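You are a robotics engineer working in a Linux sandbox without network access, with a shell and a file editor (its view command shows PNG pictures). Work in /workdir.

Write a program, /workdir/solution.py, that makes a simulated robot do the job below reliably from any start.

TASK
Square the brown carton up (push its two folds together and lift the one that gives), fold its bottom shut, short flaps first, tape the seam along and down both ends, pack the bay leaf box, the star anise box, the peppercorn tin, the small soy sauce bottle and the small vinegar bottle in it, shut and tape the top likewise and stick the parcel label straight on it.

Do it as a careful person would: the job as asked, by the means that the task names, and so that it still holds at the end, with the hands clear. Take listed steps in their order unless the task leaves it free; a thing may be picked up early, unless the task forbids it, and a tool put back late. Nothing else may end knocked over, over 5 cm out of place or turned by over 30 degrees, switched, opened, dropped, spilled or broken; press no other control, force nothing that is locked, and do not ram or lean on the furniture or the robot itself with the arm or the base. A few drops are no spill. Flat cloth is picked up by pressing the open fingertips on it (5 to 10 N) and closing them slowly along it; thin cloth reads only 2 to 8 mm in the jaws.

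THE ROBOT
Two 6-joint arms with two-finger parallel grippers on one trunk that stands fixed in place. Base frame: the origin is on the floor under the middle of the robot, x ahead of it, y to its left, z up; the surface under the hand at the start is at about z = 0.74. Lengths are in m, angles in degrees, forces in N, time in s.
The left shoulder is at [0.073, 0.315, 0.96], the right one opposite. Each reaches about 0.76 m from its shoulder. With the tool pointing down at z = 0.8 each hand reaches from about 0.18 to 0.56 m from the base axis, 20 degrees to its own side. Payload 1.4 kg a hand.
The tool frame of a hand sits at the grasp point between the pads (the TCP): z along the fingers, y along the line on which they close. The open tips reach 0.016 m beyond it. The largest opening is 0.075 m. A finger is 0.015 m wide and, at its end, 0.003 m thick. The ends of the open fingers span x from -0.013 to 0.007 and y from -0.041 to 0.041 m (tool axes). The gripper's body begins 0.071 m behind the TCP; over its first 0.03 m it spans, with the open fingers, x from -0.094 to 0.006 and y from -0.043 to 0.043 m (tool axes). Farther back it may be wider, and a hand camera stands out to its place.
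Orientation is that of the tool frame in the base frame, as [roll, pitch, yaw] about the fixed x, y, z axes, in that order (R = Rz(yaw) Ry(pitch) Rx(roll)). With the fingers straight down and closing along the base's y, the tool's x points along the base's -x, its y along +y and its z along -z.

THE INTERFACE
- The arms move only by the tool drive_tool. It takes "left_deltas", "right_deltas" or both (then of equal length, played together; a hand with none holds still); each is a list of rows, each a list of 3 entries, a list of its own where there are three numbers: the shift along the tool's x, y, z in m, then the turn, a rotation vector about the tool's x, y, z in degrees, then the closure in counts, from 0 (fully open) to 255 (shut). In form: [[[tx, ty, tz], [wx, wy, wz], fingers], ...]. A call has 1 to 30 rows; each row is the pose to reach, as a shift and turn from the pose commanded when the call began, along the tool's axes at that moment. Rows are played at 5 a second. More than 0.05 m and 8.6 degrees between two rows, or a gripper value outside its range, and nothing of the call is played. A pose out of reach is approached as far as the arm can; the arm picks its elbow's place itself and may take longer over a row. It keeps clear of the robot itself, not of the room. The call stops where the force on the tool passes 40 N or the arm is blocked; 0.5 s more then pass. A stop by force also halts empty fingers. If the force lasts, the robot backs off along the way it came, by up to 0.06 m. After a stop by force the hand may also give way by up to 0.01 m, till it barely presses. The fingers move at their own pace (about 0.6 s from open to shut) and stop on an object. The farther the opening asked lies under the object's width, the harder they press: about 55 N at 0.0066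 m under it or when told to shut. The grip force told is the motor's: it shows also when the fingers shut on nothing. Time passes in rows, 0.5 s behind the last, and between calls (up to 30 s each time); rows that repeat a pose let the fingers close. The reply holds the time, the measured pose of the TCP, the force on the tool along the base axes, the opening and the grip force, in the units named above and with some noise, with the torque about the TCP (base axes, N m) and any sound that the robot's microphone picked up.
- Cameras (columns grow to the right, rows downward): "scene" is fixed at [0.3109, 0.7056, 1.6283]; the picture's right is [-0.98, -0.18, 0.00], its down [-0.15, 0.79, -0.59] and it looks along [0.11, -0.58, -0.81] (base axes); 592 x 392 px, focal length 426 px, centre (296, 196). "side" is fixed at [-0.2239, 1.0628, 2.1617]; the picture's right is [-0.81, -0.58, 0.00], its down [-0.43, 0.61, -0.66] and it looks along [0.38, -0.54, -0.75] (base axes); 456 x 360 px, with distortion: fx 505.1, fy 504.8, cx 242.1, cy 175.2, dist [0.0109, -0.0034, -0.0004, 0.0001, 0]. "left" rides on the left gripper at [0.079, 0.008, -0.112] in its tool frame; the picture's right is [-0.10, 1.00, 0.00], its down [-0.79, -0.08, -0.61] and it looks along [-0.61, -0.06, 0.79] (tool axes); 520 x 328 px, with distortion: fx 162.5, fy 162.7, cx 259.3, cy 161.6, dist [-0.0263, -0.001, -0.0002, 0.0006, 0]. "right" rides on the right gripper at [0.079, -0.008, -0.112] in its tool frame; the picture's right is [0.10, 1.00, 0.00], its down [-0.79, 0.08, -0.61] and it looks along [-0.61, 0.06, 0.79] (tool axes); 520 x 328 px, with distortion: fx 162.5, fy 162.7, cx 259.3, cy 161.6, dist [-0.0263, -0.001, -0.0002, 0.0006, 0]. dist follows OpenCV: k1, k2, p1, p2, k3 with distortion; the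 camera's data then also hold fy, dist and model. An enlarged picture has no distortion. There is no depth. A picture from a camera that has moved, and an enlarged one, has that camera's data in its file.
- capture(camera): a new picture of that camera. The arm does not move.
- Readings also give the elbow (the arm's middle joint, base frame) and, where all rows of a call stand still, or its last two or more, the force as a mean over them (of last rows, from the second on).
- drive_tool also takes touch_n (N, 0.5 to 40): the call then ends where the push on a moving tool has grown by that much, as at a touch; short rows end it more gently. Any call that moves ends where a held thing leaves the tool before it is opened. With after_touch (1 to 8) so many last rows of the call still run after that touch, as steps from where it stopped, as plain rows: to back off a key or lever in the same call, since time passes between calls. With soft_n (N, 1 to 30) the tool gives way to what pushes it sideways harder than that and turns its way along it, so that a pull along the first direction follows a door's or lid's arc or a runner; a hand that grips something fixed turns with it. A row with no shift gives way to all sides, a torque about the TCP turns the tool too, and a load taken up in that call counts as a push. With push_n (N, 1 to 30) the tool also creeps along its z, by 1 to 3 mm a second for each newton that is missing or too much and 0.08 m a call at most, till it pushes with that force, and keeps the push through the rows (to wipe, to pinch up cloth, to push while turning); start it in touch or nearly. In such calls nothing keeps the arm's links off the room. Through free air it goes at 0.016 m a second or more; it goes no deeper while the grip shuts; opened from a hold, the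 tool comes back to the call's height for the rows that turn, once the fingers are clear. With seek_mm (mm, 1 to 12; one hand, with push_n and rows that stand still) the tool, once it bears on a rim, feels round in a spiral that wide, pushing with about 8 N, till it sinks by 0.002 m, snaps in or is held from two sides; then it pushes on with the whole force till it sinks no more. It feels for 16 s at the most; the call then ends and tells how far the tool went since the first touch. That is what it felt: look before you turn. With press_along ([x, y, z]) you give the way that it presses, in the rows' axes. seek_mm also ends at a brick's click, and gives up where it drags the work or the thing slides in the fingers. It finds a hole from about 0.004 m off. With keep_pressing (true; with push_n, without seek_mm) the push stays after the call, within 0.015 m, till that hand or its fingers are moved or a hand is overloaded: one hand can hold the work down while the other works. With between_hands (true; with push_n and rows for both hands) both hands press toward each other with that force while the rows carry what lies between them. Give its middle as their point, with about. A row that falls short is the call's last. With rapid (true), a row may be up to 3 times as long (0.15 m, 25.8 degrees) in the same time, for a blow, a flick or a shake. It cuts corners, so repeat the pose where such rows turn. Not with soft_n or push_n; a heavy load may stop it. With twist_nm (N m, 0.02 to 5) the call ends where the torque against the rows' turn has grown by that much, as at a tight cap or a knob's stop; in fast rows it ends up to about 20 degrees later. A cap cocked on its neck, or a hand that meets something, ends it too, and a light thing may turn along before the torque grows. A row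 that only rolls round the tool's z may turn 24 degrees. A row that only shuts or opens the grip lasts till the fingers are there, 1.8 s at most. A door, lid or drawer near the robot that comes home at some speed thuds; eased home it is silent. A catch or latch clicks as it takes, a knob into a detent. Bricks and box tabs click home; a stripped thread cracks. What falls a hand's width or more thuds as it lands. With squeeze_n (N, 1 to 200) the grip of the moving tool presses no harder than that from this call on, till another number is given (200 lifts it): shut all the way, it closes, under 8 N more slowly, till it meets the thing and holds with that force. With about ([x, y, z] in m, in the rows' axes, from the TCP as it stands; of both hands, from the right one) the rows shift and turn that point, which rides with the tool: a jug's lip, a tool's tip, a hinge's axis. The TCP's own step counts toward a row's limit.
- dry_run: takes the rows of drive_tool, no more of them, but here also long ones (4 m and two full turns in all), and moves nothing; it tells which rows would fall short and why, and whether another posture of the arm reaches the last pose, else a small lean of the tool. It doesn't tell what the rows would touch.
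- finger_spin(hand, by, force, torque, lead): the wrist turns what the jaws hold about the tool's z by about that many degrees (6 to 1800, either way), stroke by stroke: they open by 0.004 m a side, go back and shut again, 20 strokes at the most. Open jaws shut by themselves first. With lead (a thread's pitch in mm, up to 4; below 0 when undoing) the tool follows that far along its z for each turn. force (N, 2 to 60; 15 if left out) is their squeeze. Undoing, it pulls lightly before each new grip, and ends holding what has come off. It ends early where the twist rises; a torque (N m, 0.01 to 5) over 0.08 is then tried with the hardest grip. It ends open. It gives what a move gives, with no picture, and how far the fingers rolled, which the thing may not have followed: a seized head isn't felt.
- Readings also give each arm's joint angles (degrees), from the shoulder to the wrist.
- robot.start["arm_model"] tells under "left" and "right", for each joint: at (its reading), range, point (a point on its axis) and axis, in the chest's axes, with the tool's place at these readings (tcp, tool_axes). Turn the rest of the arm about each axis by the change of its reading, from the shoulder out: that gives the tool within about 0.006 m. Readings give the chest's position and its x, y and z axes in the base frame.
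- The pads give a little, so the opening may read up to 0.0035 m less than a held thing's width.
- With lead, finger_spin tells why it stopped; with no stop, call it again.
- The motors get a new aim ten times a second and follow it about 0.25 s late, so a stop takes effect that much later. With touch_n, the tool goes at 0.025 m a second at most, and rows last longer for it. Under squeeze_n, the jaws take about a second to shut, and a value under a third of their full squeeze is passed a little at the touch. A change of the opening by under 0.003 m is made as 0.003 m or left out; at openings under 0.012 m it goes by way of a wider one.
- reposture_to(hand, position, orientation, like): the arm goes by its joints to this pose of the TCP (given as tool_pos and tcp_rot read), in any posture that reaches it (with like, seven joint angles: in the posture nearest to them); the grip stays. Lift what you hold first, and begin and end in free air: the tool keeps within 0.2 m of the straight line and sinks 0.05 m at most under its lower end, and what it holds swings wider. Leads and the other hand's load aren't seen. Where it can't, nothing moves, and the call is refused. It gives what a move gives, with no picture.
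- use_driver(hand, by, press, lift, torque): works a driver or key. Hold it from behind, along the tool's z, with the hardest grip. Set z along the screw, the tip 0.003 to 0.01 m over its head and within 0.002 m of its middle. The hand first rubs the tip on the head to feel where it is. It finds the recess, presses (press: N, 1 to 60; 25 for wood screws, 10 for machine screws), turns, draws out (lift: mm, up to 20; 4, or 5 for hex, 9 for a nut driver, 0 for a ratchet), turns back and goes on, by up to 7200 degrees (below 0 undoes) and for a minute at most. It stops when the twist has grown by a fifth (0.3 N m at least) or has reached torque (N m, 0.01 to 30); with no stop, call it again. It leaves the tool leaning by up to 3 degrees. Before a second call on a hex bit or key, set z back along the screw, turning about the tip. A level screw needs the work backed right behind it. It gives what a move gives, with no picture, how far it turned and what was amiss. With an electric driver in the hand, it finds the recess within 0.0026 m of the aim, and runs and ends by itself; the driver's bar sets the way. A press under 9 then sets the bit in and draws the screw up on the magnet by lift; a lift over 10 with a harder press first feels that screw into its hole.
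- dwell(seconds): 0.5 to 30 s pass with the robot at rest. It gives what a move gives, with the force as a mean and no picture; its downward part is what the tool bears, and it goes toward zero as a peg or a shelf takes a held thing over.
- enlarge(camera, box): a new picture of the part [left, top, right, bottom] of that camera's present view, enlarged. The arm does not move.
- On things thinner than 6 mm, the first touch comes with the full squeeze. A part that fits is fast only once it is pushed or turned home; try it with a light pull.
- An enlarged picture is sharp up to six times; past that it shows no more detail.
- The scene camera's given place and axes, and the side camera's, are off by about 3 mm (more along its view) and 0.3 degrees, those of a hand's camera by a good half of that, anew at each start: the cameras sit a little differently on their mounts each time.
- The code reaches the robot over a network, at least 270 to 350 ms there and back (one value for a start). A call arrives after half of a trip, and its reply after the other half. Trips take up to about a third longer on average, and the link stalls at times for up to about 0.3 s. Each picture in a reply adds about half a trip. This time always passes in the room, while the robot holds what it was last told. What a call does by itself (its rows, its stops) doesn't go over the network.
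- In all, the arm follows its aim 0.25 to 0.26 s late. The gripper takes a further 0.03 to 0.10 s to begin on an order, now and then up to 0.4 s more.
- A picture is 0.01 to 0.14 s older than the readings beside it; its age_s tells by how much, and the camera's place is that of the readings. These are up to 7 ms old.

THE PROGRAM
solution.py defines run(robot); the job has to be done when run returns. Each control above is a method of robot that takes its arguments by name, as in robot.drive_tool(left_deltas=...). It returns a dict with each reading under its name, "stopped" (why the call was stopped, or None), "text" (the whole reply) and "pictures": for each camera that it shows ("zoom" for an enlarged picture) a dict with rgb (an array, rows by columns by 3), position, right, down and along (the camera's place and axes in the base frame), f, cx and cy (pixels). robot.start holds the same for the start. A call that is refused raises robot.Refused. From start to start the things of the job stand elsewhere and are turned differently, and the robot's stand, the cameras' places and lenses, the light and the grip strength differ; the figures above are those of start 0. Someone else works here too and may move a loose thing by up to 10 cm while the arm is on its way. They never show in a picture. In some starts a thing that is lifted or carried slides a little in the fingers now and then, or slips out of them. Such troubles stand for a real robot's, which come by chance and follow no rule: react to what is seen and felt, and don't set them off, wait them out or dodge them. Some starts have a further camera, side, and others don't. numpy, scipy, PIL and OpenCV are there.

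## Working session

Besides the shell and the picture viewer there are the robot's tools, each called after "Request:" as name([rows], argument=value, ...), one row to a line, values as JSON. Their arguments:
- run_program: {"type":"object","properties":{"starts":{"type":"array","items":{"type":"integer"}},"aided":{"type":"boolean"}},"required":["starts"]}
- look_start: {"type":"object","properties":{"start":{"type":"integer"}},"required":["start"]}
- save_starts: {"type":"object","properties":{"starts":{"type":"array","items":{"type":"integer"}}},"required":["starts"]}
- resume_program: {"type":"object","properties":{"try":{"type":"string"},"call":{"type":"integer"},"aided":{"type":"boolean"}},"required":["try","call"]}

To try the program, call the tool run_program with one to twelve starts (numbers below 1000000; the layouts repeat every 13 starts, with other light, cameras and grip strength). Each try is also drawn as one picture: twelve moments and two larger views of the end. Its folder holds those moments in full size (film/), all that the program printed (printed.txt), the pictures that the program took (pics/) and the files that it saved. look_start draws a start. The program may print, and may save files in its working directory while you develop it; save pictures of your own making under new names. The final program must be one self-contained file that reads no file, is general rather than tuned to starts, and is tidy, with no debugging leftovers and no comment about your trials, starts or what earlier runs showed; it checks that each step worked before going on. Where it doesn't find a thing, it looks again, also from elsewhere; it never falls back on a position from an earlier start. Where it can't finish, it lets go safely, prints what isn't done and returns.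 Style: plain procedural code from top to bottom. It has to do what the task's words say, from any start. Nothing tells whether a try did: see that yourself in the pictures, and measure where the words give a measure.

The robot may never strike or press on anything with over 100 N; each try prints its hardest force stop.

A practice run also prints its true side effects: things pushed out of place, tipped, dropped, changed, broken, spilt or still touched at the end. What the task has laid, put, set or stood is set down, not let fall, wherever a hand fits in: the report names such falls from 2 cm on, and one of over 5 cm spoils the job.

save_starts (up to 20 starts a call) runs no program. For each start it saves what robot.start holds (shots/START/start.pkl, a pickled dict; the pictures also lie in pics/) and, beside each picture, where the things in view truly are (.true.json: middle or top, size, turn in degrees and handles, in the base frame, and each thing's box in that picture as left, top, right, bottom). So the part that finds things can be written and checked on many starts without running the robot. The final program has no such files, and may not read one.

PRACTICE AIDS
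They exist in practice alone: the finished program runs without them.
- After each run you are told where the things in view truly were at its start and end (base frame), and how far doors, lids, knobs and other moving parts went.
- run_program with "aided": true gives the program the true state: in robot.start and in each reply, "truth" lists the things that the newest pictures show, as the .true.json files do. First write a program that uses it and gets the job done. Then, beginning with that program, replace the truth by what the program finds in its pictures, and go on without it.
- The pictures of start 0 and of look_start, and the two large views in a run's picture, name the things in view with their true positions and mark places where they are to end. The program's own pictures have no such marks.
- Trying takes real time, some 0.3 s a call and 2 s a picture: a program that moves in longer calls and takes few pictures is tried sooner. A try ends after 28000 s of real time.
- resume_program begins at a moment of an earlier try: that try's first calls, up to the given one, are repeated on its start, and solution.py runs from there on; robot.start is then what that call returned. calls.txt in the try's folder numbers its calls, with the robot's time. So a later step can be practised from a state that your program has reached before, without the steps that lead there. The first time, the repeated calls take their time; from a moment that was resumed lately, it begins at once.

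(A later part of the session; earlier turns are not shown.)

```bash
cd /workdir; cat new/i_open.py new/j_flaps.py
```

```text
# ---------------------------------------------------------------- squaring the carton up and standing it up

FOLD_AXES = {"left": aim([0.3, -0.9, -1], [0, 1, -0.9]), "right": aim([0.3, 0.65, -1], [0, 1, 0.65])}


def beside_fold(hand, y, z):
    return S["things"]["carton"] @ tip_at([-0.02, y, z], FOLD_AXES[hand])


def feel_table():
    """Rests the shut fingertips on the table beside both folds, and puts the arms' measure right by it; returns how high the tips read."""
    outside = {"left": 0.135, "right": -0.287}
    for _ in range(4):
        for hand in ("right", "left"):
            travel(hand, beside_fold(hand, outside[hand], 0.045), room(), 0.0)
        if look_again("carton"):
            break
    for z in (-0.012, -0.022, -0.032):
        together({hand: [beside_fold(hand, outside[hand], z)] for hand in HANDS}, 0.008)
        if all(tip_of(hand)[2] > TABLE + z + 0.008 for hand in HANDS):
            break
    together({hand: [beside_fold(hand, outside[hand], tip_of(hand)[2] - TABLE - 0.006)] for hand in HANDS}, 0.008)
    log("  touched", z, *[mm(tip_height(here(hand)) - TABLE) for hand in HANDS])  #dbg
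    solve_flaws(*S["survey"], [(hand, read_pose(hand), TABLE) for hand in HANDS])
    S["told"] = {hand: truly(hand, S["sent"][hand]) for hand in HANDS}
    pictures = [dict(picture, T=camera_pose(picture)) for picture in S["last seen in"]]
    S["things"]["carton"] = search("carton", pictures, S["things"]["carton"][:3, 3], 0.02)[0]
    return {hand: tip_of(hand)[2] - TABLE for hand in HANDS}


def keep_heights(heights, shifts=dict.fromkeys(HANDS, NONE), tries=1):
    """Shifts the hands and brings their fingertips to these heights above the table."""
    for _ in range(tries):
        misses = {hand: TABLE + heights[hand] - tip_of(hand)[2] for hand in HANDS}
        if tries > 1 and max(map(abs, misses.values())) < 0.0005:
            break
        together({hand: [moved(told(hand), shifts[hand] + misses[hand] * UP)] for hand in HANDS}, 0.005)


def fold_arc(R, angle):
    """The right tool, which met the flat carton's fold at R, where that fold is when the walls have opened by an angle."""
    C = S["things"]["carton"]
    shift = 0.15 * (1 - cos(angle)) * C[:3, 1] + (0.15 * sin(angle) - 0.017 * min(angle / 90, 1)) * UP
    return pose(R[:3, 3] + shift, rot(C[:3, 0], 0.3 * min(angle, 70)) @ R[:3, :3])


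def break_fold(ground, height, force):
    """Pushes the folds together, the right one at a height, and lifts that one; tells how it went and where both tools met the folds."""
    across, heights = S["things"]["carton"][:3, 1], {"left": ground["left"] - 0.0005, "right": ground["right"] + height}
    together({"left": [beside_fold("left", 0.128, heights["left"])], "right": [beside_fold("right", -0.28, heights["right"])]}, 0.008)
    keep_heights(heights, tries=6)
    for _ in range(4):
        keep_heights(heights, {"left": -0.006 * across, "right": 0.008 * across})
    keep_heights(heights, tries=5)
    L, R = here("left"), here("right")

    def span():
        return np.linalg.norm(tip_of("left") - tip_of("right"))

    def squeeze(angle, push):
        together({"left": [pushing("left", L, -0.85 * push * across - 2 * UP)], "right": [pushing("right", fold_arc(R, angle), push * (across - 0.05 * UP))]}, 0.008)
        log("  squeeze", angle, push, mm(tip_of("right") - apply(R, TIP)), mm(tip_of("left") - apply(L, TIP)), "span", mm(span()), truth_line())  #dbg

    flat = span()
    log("  at folds", *[mm(apply(inv(S["things"]["carton"]), tip_of(hand))) for hand in HANDS], "want", mm(heights["right"]), "span", mm(flat))  #dbg
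    outcome = "over" if flat < 0.362 else None
    for angle, push in ((0, 7), (7, 12), (10, force), (22, 0.8 * force), (34, 8)):
        if outcome is None:
            squeeze(angle, push)
            outcome = "over" if flat - span() > 0.012 + angle / 2000 else None
    if outcome is None and flat - span() > 0.011:
        return "open", L, R
    R = moved(R, 0.02 * UP * (outcome == "over"))
    together({"left": [pushing("left", L, -4 * across - 2 * UP)], "right": [pushing("right", R, 3 * across)]}, 0.008)
    together({"left": [L, beside_fold("left", 0.135, 0.02)], "right": [R, beside_fold("right", -0.287, 0.025)]}, 0.008)
    return outcome, L, R


def square_up():
    """Opens the flat carton and leans it far over the other way until its creases keep it square."""
    ground, height, force = feel_table(), 0.0095, 17
    for _ in range(8):
        outcome, L, R = break_fold(ground, height, force)
        if outcome == "open":
            break
        height, force = (height - 0.0015, force) if outcome == "over" else (height + 0.001, 23)
        look_again("carton")
    else:
        raise Trouble("the carton does not open")
    C = S["things"]["carton"]
    ahead, across = C[:3, 0], C[:3, 1]
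    angles = np.linspace(37, 122, 26)
    play({"right": [pushing("right", fold_arc(R, a), max(3, 8 - a / 20) * rot(ahead, -24) @ across) for a in angles],
          "left": [pushing("left", tip_at(apply(L, TIP), rot(ahead, -np.clip(a - 60, 0, 12)) @ L[:3, :3]), -4 * across - 3 * UP) for a in angles]})
    log("  over", mm(tip_of("right") - apply(fold_arc(R, angles[-1]), TIP)), truth_line("over"))  #dbg
    for _ in range(4):
        wait(30)
    play({"right": [fold_arc(R, a) for a in range(115, 50, -6)], "left": [moved(here("left"), 0.003 * k * (across + 1.5 * UP)) for k in range(11)]})
    S["upper"], S["lower"] = dict(OPEN), dict(OPEN)
    S["things"]["carton"] = tipped(apply(C, [0, (inv(C) @ L @ pose(TIP))[1, 3] - 0.113, 0])[:2], yaw_of(C), 0)
    log("  square", truth_line("square"))  #dbg


def stand_up(closed):
    """Hooks the lying carton's highest flap, tips the carton onto its other end and stands it where its flaps can be folded."""
    find_carton()
    B, W = S["things"]["carton"], folding_place(closed)
    options = [(along, slant, flip, tilt) for along in (-0.03, 0, 0.03, 0.06) for slant in (0, 15, 30, 45, 60) for flip in (1, -1) for tilt in (20, 30, 40)]

    def carton(tip, hooked):
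        pivot = B[:2, 3] + B[:2, :2] @ [0, 0] - B[:2, 2] * (closed - closed * cos(tip) + ON_SIDE * sin(tip))
        share = np.clip((tip - hooked) / (90 - hooked), 0, 1)
        share = share * share * (3 - 2 * share)
        yaw = math.degrees(math.atan2(-B[1, 2], -B[0, 2]))
        return tipped(pivot + share * (W[:2, 3] - pivot), yaw + share * (yaw_of(W) - yaw), tip, 0.012 * min(1, 5 * share), closed)

    choices = []
    for hand in HANDS:
        s, blocks = -SIDE[hand], room("carton")
        loose = np.array([flap_grip("far", 0, s * along, s * slant, flip, 0.014, tilt) for along, slant, flip, tilt in options])
        tight = np.array([flap_grip("far", 0, s * along, s * slant, flip, 0.014) for along, slant, flip, _ in options])
        score = np.min([ease(hand, T, blocks + carton_blocks(B, S["upper"], S["lower"], ["far"]), (), 0.05) for T in (B @ loose, backed(B @ loose, 0.06))]
                       + [ease(hand, carton(tip, 30) @ tight, blocks) for tip in (45, 60, 75, 90)], 0)
        choices += [(min(room_left, 0.8) - option[3] / 150 - abs(option[0]) * 2 - option[1] / 400, hand, option, room_left) for option, room_left in zip(options, score)]
    _, hand, (along, slant, flip, tilt), score = max(choices)
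    log("  stand-up", hand, along, slant, flip, tilt, round(score, 2))  #dbg

    def grip(tip):
        return carton(tip, tilt) @ flap_grip("far", 0, -SIDE[hand] * along, -SIDE[hand] * slant, flip, 0.014, max(tilt - tip, 0))

    travel(OTHER[hand], rest_pose(OTHER[hand]), room())
    travel(hand, backed(grip(0), 0.06), room(), 0.05)
    settle(hand, backed(grip(0), 0.06))
    go(hand, told(hand) @ pose([0, 0, 0.06]), step=0.012)
    log("  at flap", mm(tip_of(hand) - apply(grip(0), TIP)), truth_line("at flap"))  #dbg
    for tip in range(10, tilt + 1, 10):
        S["opening"][hand] = 0.012 + 0.04 * sin(tilt - tip) / cos(tilt - tip)
        go(hand, grip(tip - 5), grip(tip), step=0.012)
    log("  hooked", truth_line("hooked"))  #dbg
    jaws(hand, 0.0, squeeze_n=20)
    if not 0.0015 < width(hand) < 0.006:
        raise Trouble("the carton's flap was missed")
    play({hand: [grip(tip) for tip in np.linspace(tilt, 90, 22)[1:]]})
    go(hand, moved(told(hand), -0.014 * UP), step=0.004)
    jaws(hand, 0.03)
    go(hand, backed(told(hand), 0.055), step=0.02)
    S["things"]["carton"] = W
    log("  stood", truth_line("stood"))  #dbg


# ---------------------------------------------------------------- folding the flaps

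SHORT_GRIPS = {hand: flap_grip(hand, 0, 0, -30 * SIDE[hand], SIDE[hand], 0.015) for hand in HANDS}
SLIDING_NEEDS = [(hand, T, 0.045, None) for hand in HANDS for T in (SHORT_GRIPS[hand], backed(SHORT_GRIPS[hand], 0.06))]
PAD_GAP = 0.04


def pad_pose(hand, angle, off=0.001):
    """The tool, in the carton's frame, with the pad of its outer finger on the short flap of its side."""
    s = SIDE[hand]
    lean = np.interp(angle, [95, 145], [22, 8]) if hand == "left" else 34
    R = aim([0.13, -s * sin(lean), -cos(lean)], Y)
    place = apply(flap_frame(hand, angle), [-0.028 * s, CARD + off, np.interp(angle, [90, 140], [0.053, 0.043])])
    return tip_at(place, R, TIP + s * PAD_GAP / 2 * Y)


def corner_grip(name, angle, slant):
    """The left hand, in the carton's frame, pinching a long flap at its left corner."""
    s = 1 if name == "near" else -1
    return flap_grip(name, angle, 0.092 * s, slant * s, -s, 0.02)


def good_places(needs, height, yaws, step, avoid=()):
    """Places for the standing carton that leave room for tool poses in its frame, each as (hand, pose or a choice of poses, opening, load).

    Returns them with the least and the mean of that room."""
    near, blocks = S["edges"][0] - 0.04 * (height == ON_BOTTOM), room("carton")
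    B = flat_poses(lattice((0.34, -0.16), (0.55, 0.21), step, yaws), TABLE + height)
    rim = np.vstack([np.linspace([s * 0.08, -0.115, 0], [s * 0.08, 0.115, 0], 7) for s in (-1, 0, 1)]) + (0.012 - height) * UP
    rim = B[:, None, :3, 3] + rim @ B[:, :3, :3].transpose(0, 2, 1)
    score = np.minimum((rim[..., 0].min(1) - near) / 0.025, np.minimum(gaps(rim, blocks[1:] + list(avoid)).min(1) / 0.04, 1))
    total = score.copy()
    for hand, T, opening, load in needs:
        B, score, total = (v[score >= min(0.15, score.max())] for v in (B, score, total))
        own = np.max([ease(hand, B @ one, blocks, (), opening, load) for one in T.reshape(-1, 4, 4)], 0)
        score, total = np.minimum(score, own), total + own
    return B, score, total / (1 + len(needs))


def best_place(needs, height, yaws, further=None, step=0.0125, avoid=()):
    """The best of the good places and the room it leaves; the best few are also judged by the function further."""
    B, score, mean = good_places(needs, height, yaws, step, avoid)
    if further:
        few = np.argsort(-score - mean / 2)[:150:5]
        B, score, mean = B[few], np.minimum(score[few], [further(T) for T in B[few]]), mean[few]
    k = (score + mean / 2).argmax()
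    log("  place", B[k, :2, 3], round(yaw_of(B[k])), "score", score[k].round(2))  #dbg
    return B[k], score[k]


def folding_needs(slant):
    needs = [(hand, T, PAD_GAP, None) for hand in HANDS for T in (SHORT_GRIPS[hand], backed(SHORT_GRIPS[hand], 0.055), pad_pose(hand, 0), pad_pose(hand, 98))]
    needs += [("left", corner_grip(name, angle, slant), 0.004, None) for name in ("far", "near") for angle in (78, 0, 45)]
    return needs + [("left", pad_pose("left", 150), PAD_GAP, None), ("left", backed(corner_grip("near", 0, slant), 0.05), 0.04, None)]


def folding_place(height):
    places = {slant: best_place(folding_needs(slant), height, np.arange(-10, 46, 5)) for slant in (80, 70)}
    S["slant"] = max(places, key=lambda slant: places[slant][1] + slant / 100)
    return places[S["slant"]][0]


def pinch(grips, squeeze):
    """Grips flaps of the standing carton, given for each hand as the tool's pose in the carton's frame."""
    for _ in range(5):
        for hand, grip in grips.items():
            travel(hand, backed(S["things"]["carton"] @ grip, 0.06), room(), 0.045)
        if not find_carton(grips):
            continue
        goals = {hand: S["things"]["carton"] @ grip for hand, grip in grips.items()}
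        together({hand: [backed(T, 0.045), backed(T, 0.004)] for hand, T in goals.items()}, 0.012)
        for hand, T in goals.items():
            settle(hand, T, 4)
        S["opening"].update(dict.fromkeys(grips, 0.0))
        play({hand: [told(hand)] * 2 for hand in grips}, squeeze_n=squeeze)
        log("  pinch", *[(hand, width(hand), mm(tip_of(hand) - apply(T, TIP))) for hand, T in goals.items()], truth_line())  #dbg
        if all(0.0015 < width(hand) < 0.006 for hand in grips):
            return
        let_flaps_go(grips, 0.045)
    raise Trouble("a flap of the carton could not be gripped")


def let_flaps_go(hands, opening):
    S["opening"].update(dict.fromkeys(hands, opening))
    play({hand: [told(hand)] * 2 for hand in hands})
    together({hand: [backed(told(hand), 0.06)] for hand in hands}, 0.015)


def slide_to(W):
    """Pinches both short flaps, which squares the open carton, and slides it to W."""
    pinch(SHORT_GRIPS, 30)
    for T in line(S["things"]["carton"], W, 0.02, 5.0) + [W]:
        servo({hand: effort(T @ SHORT_GRIPS[hand], -1.5 * UP, free=UP) for hand in HANDS})
    S["things"]["carton"] = W
    log("  placed", mm(W[:3, 3]), round(yaw_of(W)), truth_line("placed"))  #dbg


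def push_short_flap(hand, angles, held):
    """Folds the short flap that a hand pinches with the pad of its outer finger, while the other hand holds the carton at the pose held."""
    B = S["things"]["carton"]
    jaws(hand, PAD_GAP)
    go(hand, B @ pad_pose(hand, 0, 0.019), step=0.012)
    S["trim"][hand] = NONE
    for angle in angles:
        force = -np.interp(angle, [0, 12, 40, 75, 100, 140], [0, 1.5, 6.5, 6.5, 5, 5.5]) * (B @ flap_frame(hand, angle))[:3, 1]
        misses = servo({hand: effort(B @ pad_pose(hand, angle), force), OTHER[hand]: effort(held, -2 * UP - force * (X + Y), free=UP)})
        if angle in (48, angles[-1]): log("  push", hand, angle, *[mm(m) for m in misses.values()], truth_line())  #dbg
    S["upper"][hand] = 90


def pinch_long_flap(name):
    """Pinches a long flap at its left corner; returns the tool's pose in that flap's frame."""
    grip = corner_grip(name, 0, S["slant"])
    pinch({"left": grip}, 55)
    B, F = S["things"]["carton"], flap_frame(name, 0)
    miss = (B @ F)[:3, :3].T @ (here("left")[:3, 3] - (B @ grip)[:3, 3])
    S["things"]["carton"] = moved(B, miss[1] * (B @ F)[:3, 1])
    return moved(inv(F) @ grip, miss * (X + UP))


def roll_long_flap(name, grip, angles, most=0):
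    """Turns the long flap that the left hand pinches through angles, pressing the carton down; most is how far it has been bent before."""
    path = []
    for angle in angles:
        most, F = max(most, angle), S["things"]["carton"] @ flap_frame(name, angle)
        moment = max(0, min(0.4, 0.015 * most) - 0.0125 * (most - angle))
        path.append(pushing("left", F @ grip, -18 * moment * UP, F[:3, 0] * moment * (1 - 18 * grip[2, 3] * sin(angle))))
    play({"left": path})
    log("  roll", name, angle, mm(here("left")[:3, 3] - (F @ grip)[:3, 3]), rotvec((F @ grip)[:3, :3].T @ here("left")[:3, :3]).round(), truth_line())  #dbg
    S["upper"][name] = angle


def crease_long_flap(name, grip, start):
    roll_long_flap(name, grip, np.arange(start, 81, 2.5))
    wait(10)
    roll_long_flap(name, grip, np.arange(76, 45, -3), 80)


def fold_flaps(height):
    """Folds the standing carton's upper short flaps in and creases the long ones, which stay half shut, and takes it to where it is taped."""
    find_carton()
    W, then_to = folding_place(height), taping_place(height)
    slide_to(W)
    push_short_flap("left", (0, 12, 24, 36, 48, 62, 76, 90, 105, 120, 134, 146, 150), W @ SHORT_GRIPS["right"])
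    wait(12)
    together({"left": [W @ pad_pose("left", angle) for angle in (120, 95, 70)] + [backed(W @ pad_pose("left", 70), 0.06)],
              "right": [W @ SHORT_GRIPS["right"]]}, 0.015)
    grip = pinch_long_flap("far")
    push_short_flap("right", (0, 12, 24, 36, 48, 62, 76, 90, 100), S["things"]["carton"] @ flap_frame("far", 0) @ grip)
    roll_long_flap("far", grip, np.arange(2.5, 46, 2.5))
    go("right", backed(told("right"), 0.09), step=0.015)
    travel("right", rest_pose("right"), room())
    crease_long_flap("far", grip, 47.5)
    let_flaps_go(["left"], 0.025)
    grip = pinch_long_flap("near")
    crease_long_flap("near", grip, 2.5)
    play({"left": [T @ flap_frame("near", 46) @ grip for T in line(S["things"]["carton"], then_to, 0.008, 2.5)]})
    S["things"]["carton"] = then_to
    let_flaps_go(["left"], 0.025)
    log("  folded", truth_line("folded"))  #dbg
```

```bash
cd /workdir; cat new/k_tape.py new/l_turn.py
```

```text
# ---------------------------------------------------------------- taping a seam


TAPE_DOWN = 0.058
GUN_WAY = [(-END - 0.035, TOP - TAPE_DOWN, 86), (-END - ROLLER_RADIUS, TOP + 0.02, 86), (0.0, TOP + ROLLER_RADIUS, 75),
           (0.07, TOP + ROLLER_RADIUS, 40), (END + ROLLER_RADIUS, TOP, 40), (END + ROLLER_RADIUS, TOP - TAPE_DOWN, 40)]
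STEADIES = np.array([tip_at([x, y, TOP], leaning(way, tilt, roll)) for x in (0.035, 0.048, 0.06) for y in (0.05, 0.01, -0.03) for way in (-120, -150)
                     for tilt in (38, 48) for roll in range(-180, 180, 30)])


def on_roof(above):
    """The left hand, in the carton's frame, with a fingertip on each long flap."""
    return tip_at([0, 0.08, TOP + above], aim([0, -sin(47), -cos(47)], X))


def gun_outline(B, *stop):
    T = B @ rolling(*stop) @ WORKING
    return np.vstack([outline("right", T), carried(B @ rolling(*stop), GUN_BALLS)])


def steadying(B):
    """The left hand's pose for holding the carton down beside the seam while the gun is at its left end, and the room it has."""
    balls = np.vstack([gun_outline(B, *stop) for stop in GUN_WAY[3:]])
    blocks = room("carton", "gun") + carton_blocks(B, SHUT, SHUT)
    score = np.min([ease("left", T, blocks, balls) for T in (B @ STEADIES, moved(B @ STEADIES, 0.04 * UP))], 0)
    k = (np.minimum(score, 0.65) + 0.2 * score + STEADIES[:, :2, 3] @ [-8, 2]).argmax()
    return STEADIES[k], score[k]


def taping_place(height):
    load = carried(inv(WORKING), GUN_BALLS)
    needs = [("right", rolling(*stop) @ WORKING, 0.022, load) for stop in GUN_WAY[::-1]]
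    needs += [("left", T, 0.045, None) for T in (on_roof(0), on_roof(0.09), backed(corner_grip("near", 46, S["slant"]), 0.06))]

    def between_hands(B):
        first = ease("left", B @ on_roof(0)[None], (), np.vstack([gun_outline(B, *stop) for stop in GUN_WAY[:3]]), 0.045)[0]
        log("     ", B[:2, 3], round(yaw_of(B)), first.round(2), steadying(B)[1].round(2)) if S.get("verbose") else None  #dbg
        return min(first, steadying(B)[1])

    return best_place(needs, height, np.arange(45, 71, 5), between_hands)[0]


def press_roof():
    """Presses both long flaps shut with the left hand, and keeps them so."""
    for _ in range(4):
        travel("left", S["things"]["carton"] @ on_roof(0.095), room(), WIDE)
        if find_carton(["left"]):
            break
    B = S["things"]["carton"]
    go("left", B @ on_roof(0.065), step=0.015)
    for above, force, S["opening"]["left"] in ((0.055, 0, WIDE), (0.04, 2, WIDE), (0.03, 7, 0.065), (0.02, 10, 0.05), (0.01, 12, 0.04), (0, 15, 0.034), (0, 15, 0.034)):
        miss = servo({"left": effort(B @ on_roof(above), -force * UP, free=UP * (above == 0))})["left"]
    log("  roof", mm(miss), truth_line("roof"))  #dbg
    if abs(miss[2]) > 0.012:
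        raise Trouble("the long flaps do not lie flat")
    S["upper"] = dict(SHUT)


def roll_to(y, z, slope, way, force):
    """Takes the gun's roller to y and z over the seam, pushing along a way; returns the y and z where it has got to."""
    B = S["things"]["carton"]
    G, way = B @ rolling(y, z, slope), B[:3, :3] @ way
    T = G @ WORKING
    moment = np.cross(apply(G, ROLLER) - T[:3, 3], force * way)
    S["trim"]["right"] = S["trim"]["right"] - way * (way @ S["trim"]["right"])
    miss = servo({"right": effort(T, force * way, moment, way, apply(inv(WORKING), ROLLER))}, 0.012)["right"] @ B[:3, :3]
    log("  roll", mm([y, z]), round(slope), round(force, 1), "at", mm(miss + [0, y, z]), "trim", mm(S["trim"]["right"] @ B[:3, :3]), true_roller(), said())  #dbg
    return np.array([y, z]) + miss[1:]


def lay_strip():
    """Lays one strip of tape up the carton's right end, along the seam and down its left end."""
    lay = take_gun(WORKING)
    press_roof()
    B, low, rim, level = S["things"]["carton"], TOP - TAPE_DOWN, END + ROLLER_RADIUS, TOP + ROLLER_RADIUS
    travel("right", B @ rolling(*GUN_WAY[0]) @ WORKING, room())
    for y in (-rim - 0.02, -rim - 0.008):
        roll_to(y, low, 86, NONE, 0)
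    for force in (2, 5, 5):
        wall = roll_to(-rim, low, 86, Y, force)[0]
    for z in np.arange(low + 0.01, TOP + 0.04, 0.01):
        y = roll_to(wall, z, 86, Y, np.interp(z, [TOP - 0.03, TOP], [5, 3]))[0]
        if y > wall + 0.012:
            break
    for y in np.linspace(y, 0.0, 6):
        roll_to(y, level, np.interp(y, [-0.1, -0.03], [86, 75]), -UP, 5)
    truth_line("half")  #dbg
    go("left", here("left"), backed(here("left"), 0.1), step=0.015)
    travel("left", rest_pose("left"), room(), 0.0)
    for y in np.linspace(0.0, 0.07, 5)[1:]:
        top = roll_to(y, level, np.interp(y, [0, 0.07], [75, 40]), -UP, 5)[1]
    hold = B @ steadying(B)[0]
    travel("left", moved(hold, 0.04 * UP), room())
    for above, force in ((0.015, 0), (0, 6), (0, 16)):
        servo({"left": effort(moved(hold, above * UP), -force * UP, free=UP * (above == 0))})
    for y in np.arange(0.085, rim + 0.04, 0.008):
        wall, z = roll_to(y, top, 40, -UP, 3.5)
        if z < top - 0.008:
            break
    truth_line("edge")  #dbg
    for z in np.linspace(z, top - level + low, 6):
        wall = roll_to(wall, z, 40, -Y, 4.5)[0]
    truth_line("down")  #dbg
    for slope in (48, 56, 64):
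        roll_to(wall, z, slope, -Y, 4.5)
    truth_line("cut")  #dbg
    roll_to(wall + 0.02, z, 50, NONE, 0)
    go("left", here("left"), backed(here("left"), 0.08), step=0.015)
    travel("left", rest_pose("left"), room())
    go("right", B @ rolling(wall + 0.03, TOP + 0.07, 50) @ WORKING, step=0.015)
    lay_gun(lay, WORKING)


def tape_seam():
    for _ in range(3):
        lay_strip()
        B = S["things"]["carton"]
        travel("right", lookout("right", apply(B, [0, -END, 0.03]), -B[:3, 1]), room())
        find_carton()
        pictures = glance(S["things"]["carton"][:3, 3])
        for picture in pictures: keep("taped", picture["rgb"])  #dbg
        if bare_spots(pictures) < 2:
            return
    raise Trouble("the tape does not lie all along the seam")




# ---------------------------------------------------------------- turning the carton over

PIVOT, HEEL = np.array([0.0, 0.078, HALF[2] - 0.018]), np.array([0.0, 0.003 - HALF[1], -ON_FLAPS])
REACH = np.linalg.norm(PIVOT - HEEL)
ON_END = pose([0, 0, END - ON_FLAPS], rot(X, 90))


def nips(hand):
    """Tool poses, in a level frame on the axis that the carton swings about, with a corner of the lower pad on a long wall and the other finger above it."""
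    s, poses, corners = SIDE[hand], [], []
    for skew, tilt, roll in itertools.product((-45, -30, -15, 15, 30, 45), (50, 60, 70), (-105, -90, -75, 75, 90, 105)):
        R = leaning(90 + 90 * s + skew, tilt, roll)
        if WIDE * abs(R[2, 1]) > 0.056 and abs(R[0, 0]) > 0.24:
            corners.append(TIP + [-0.01 * s * np.sign(R[0, 0]), -WIDE / 2 * np.sign(R[2, 1]), 0])
            poses.append(tip_at(s * ON_SIDE * X, R, corners[-1]))
    return np.array(poses), np.array(corners)


def swing(B, then):
    """The way of that level frame, for a carton that stands at B and is to lie on its end where it would stand at then."""
    first, heel = B @ pose(PIVOT), apply(then @ ON_END, HEEL) * (X + Y) + TABLE * UP
    arc = [pose(heel + REACH * (cos(a) * UP - sin(a) * then[:3, 1]), then[:3, :3]) for a in np.linspace(0, math.degrees(math.acos((PIVOT[1] + END - 0.004) / REACH)), 7)]
    top = moved(first, (TABLE + REACH + 0.012 - first[2, 3]) * UP)
    return [first] + line(first, top, 0.02) + line(top, moved(arc[0], 0.012 * UP), 0.03, 8.0) + arc[1:]


def upturned(B):
    return B @ pose(NONE, rot(X, 180))


def tumble(B, W, n):
    """Poses of the carton, just clear of the table, from lying on an end to standing at W."""
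    corners = np.array(list(itertools.product([0], [-END, END], [-ON_BOTTOM, ON_FLAPS])))
    path = []
    for s in np.linspace(0, 1, n):
        R = rot(UP, s * wrap(yaw_of(W) - yaw_of(B))) @ B[:3, :3] @ rot(X, 90 * s)
        path.append(pose([*(B[:2, 3] + s * (W[:2, 3] - B[:2, 3])), TABLE + 0.015 - (corners @ R[2]).min()], R))
    return path


def end_grips():
    """Poses on the open carton's long flaps at which the hand keeps clear of the other flaps."""
    grips, own = [], hand_balls(0.045)
    for name, along, slant, flip in itertools.product(("far", "near"), np.arange(-0.06, 0.07, 0.02), range(-40, 41, 10), (1, -1)):
        T = flap_grip(name, 0, along, slant, flip, 0.02)
        if (gaps(apply(T, own[:, :3]), carton_blocks(pose(), OPEN, SHUT, [name])) - own[:, 3]).min() > 0.02:
            grips.append(T)
    return np.array(grips)


END_GRIPS = end_grips()


def room_for_end_grips(B):
    blocks = room("carton")
    return np.array([np.minimum(*[ease(hand, T, blocks, (), 0.045) for T in (B @ END_GRIPS, backed(B @ END_GRIPS, 0.06))]) for hand in HANDS])


def landings():
    """Places from which the carton can be slid on, with the room that each hand has at each for each of the END_GRIPS."""
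    W, score, _ = good_places(SLIDING_NEEDS, ON_BOTTOM, np.arange(-15, 46, 15), 0.04)
    W = W[score > min(0.7, score.max() - 0.1)]
    return W, np.array([room_for_end_grips(T) for T in W])


def end_grip(B, W, there):
    """The room, the hand, its pose on a long flap and the landing for standing the carton up from its end."""
    score, blocks, choices = np.minimum(there, room_for_end_grips(B)), room("carton"), []
    flaw = 2 * np.abs(END_GRIPS[:, 1, 3]) - 0.2 * np.abs(END_GRIPS[:, 2, 2]) + 0.4 * np.linalg.norm(W[:, :2, 3] - B[:2, 3], axis=1)[:, None, None]
    for w, h, k in zip(*np.unravel_index(np.argsort(flaw - np.minimum(score, 0.8), None)[:60:3], score.shape)):
        least = min(score[w, h, k], ease(HANDS[h], np.array(tumble(B, W[w], 7)) @ END_GRIPS[k], blocks).min())
        choices.append((min(least, 0.8) - flaw[w, 0, k], least, HANDS[h], END_GRIPS[k], W[w]))
    return max(choices, key=lambda choice: choice[0])[1:]


def nip_options(B):
    """For each hand the nips that it has room for on the carton standing at B: their poses, their corners and that room."""
    blocks, options = room("carton"), {}
    for hand in HANDS:
        poses, corners = nips(hand)
        score = np.min([ease(hand, B @ pose(PIVOT + shift) @ poses, blocks, (), WIDE) for shift in (0.03 * SIDE[hand] * X, NONE, 0.1 * UP)], 0)
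        options[hand] = [v[score > min(0.5, score.max() - 0.1)] for v in (poses, corners, score)]
    return options


def nip_scores(options, way):
    blocks = room("carton")
    return {hand: np.min([first] + [ease(hand, T @ poses, blocks, (), WIDE) for T in way[::-3][:4]], 0) for hand, (poses, _, first) in options.items()}


def carry(goal, way_of):
    """Nips the standing carton high up between two pads, takes it along way_of(where it stands, the place that goal chooses) and returns that place."""
    for _ in range(4):
        B = S["things"]["carton"]
        options = nip_options(B)
        then = goal(B, options)
        grips = {hand: [v[score.argmax()] for v in options[hand][:2]] for hand, score in nip_scores(options, way_of(B, then)).items()}
        log("  nip room", [score.max().round(2) for score in nip_scores(options, way_of(B, then)).values()])  #dbg
        for hand, (T, _) in grips.items():
            travel(hand, B @ pose(PIVOT + 0.035 * SIDE[hand] * X + 0.01 * UP) @ T, room(), WIDE)
        if find_carton():
            break
    way = way_of(S["things"]["carton"], then)

    def nip(F, force, off=0.0):
        out = {hand: SIDE[hand] * F[:3, 0] for hand in HANDS}
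        misses = servo({hand: effort(moved(F @ T, off * out[hand]), -force * out[hand], np.cross(F[:3, :3] @ T[:3, :3] @ corner, -force * out[hand]), out[hand] * (force > 0), corner)
                        for hand, (T, corner) in grips.items()}, 0.012)
        if max(np.abs(m).max() for m in misses.values()) > 0.012: log("  nip", mm(F[:3, 3]), force, *[mm(m @ F[:3, :3]) for m in misses.values()])  #dbg

    for force, off in ((0, 0.02), (0, 0.01), (0, 0.006), (3, 0), (8, 0)):
        nip(way[0], force, off)
    for F in way[1:]:
        nip(F, 8)
    for force, off in ((3, 0), (0, 0.01), (0, 0.04)):
        nip(way[-1], force, off)
    return then


def end_place(B, options, W, there):
    """Where the carton that stands at B is best laid on its end."""
    def further(then):
        score, _, _, landing = end_grip(upturned(then @ ON_END), W, there)
        fuss = np.add(apart(B, then), apart(then, landing)) @ [0.25, 0.0008]
        return min(*[score.max() for score in nip_scores(options, swing(B, then)).values()], score, 0.75) - fuss

    needs, places = [(hand, inv(B) @ swing(B, B)[-1] @ options[hand][0], WIDE, None) for hand in HANDS], []
    for hand, score in zip(HANDS, there.max(0)):
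        ends = backed(upturned(ON_END) @ END_GRIPS[score > min(0.7, score.max() - 0.05)][::3], 0.06)
        places.append(best_place([(hand, ends, 0.045, None)] + needs, ON_FLAPS, np.arange(30, 131, 10), further, 0.025))
    return max(places, key=lambda place: place[1])[0]


def lay_on_end(W, there):
    """Lifts the carton so that it swings between the two pads, and lowers it onto its right end."""
    then = carry(lambda B, options: end_place(B, options, W, there), swing)
    S["things"]["carton"], S["upper"], S["lower"] = upturned(then @ ON_END), dict(OPEN), dict(SHUT)


def stand_from_end(W, there):
    """Pinches a long flap of the carton that lies on its end, and stands it on its bottom."""
    find_carton()
    score, hand, grip, W = end_grip(S["things"]["carton"], W, there)
    log("  end grip", hand, round(score, 2), mm(grip[:3, 3]), grip[:3, 2])  #dbg
    travel(OTHER[hand], rest_pose(OTHER[hand]), room())
    pinch({hand: grip}, 55)
    play({hand: [T @ grip for T in tumble(S["things"]["carton"], W, 25)]})
    log("  in air", truth_line("in air"))  #dbg
    go(hand, moved(W @ grip, -0.003 * UP), step=0.004)
    S["things"]["carton"] = W
    let_flaps_go([hand], 0.03)
    log("  stood", mm(W[:3, 3]), round(yaw_of(W)), truth_line("stood"))  #dbg


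def turn_over():
    find_carton()
    W, there = landings()
    lay_on_end(W, there)
    stand_from_end(W, there)
    slide_to(packing_place())
    let_flaps_go(HANDS, 0.03)
```

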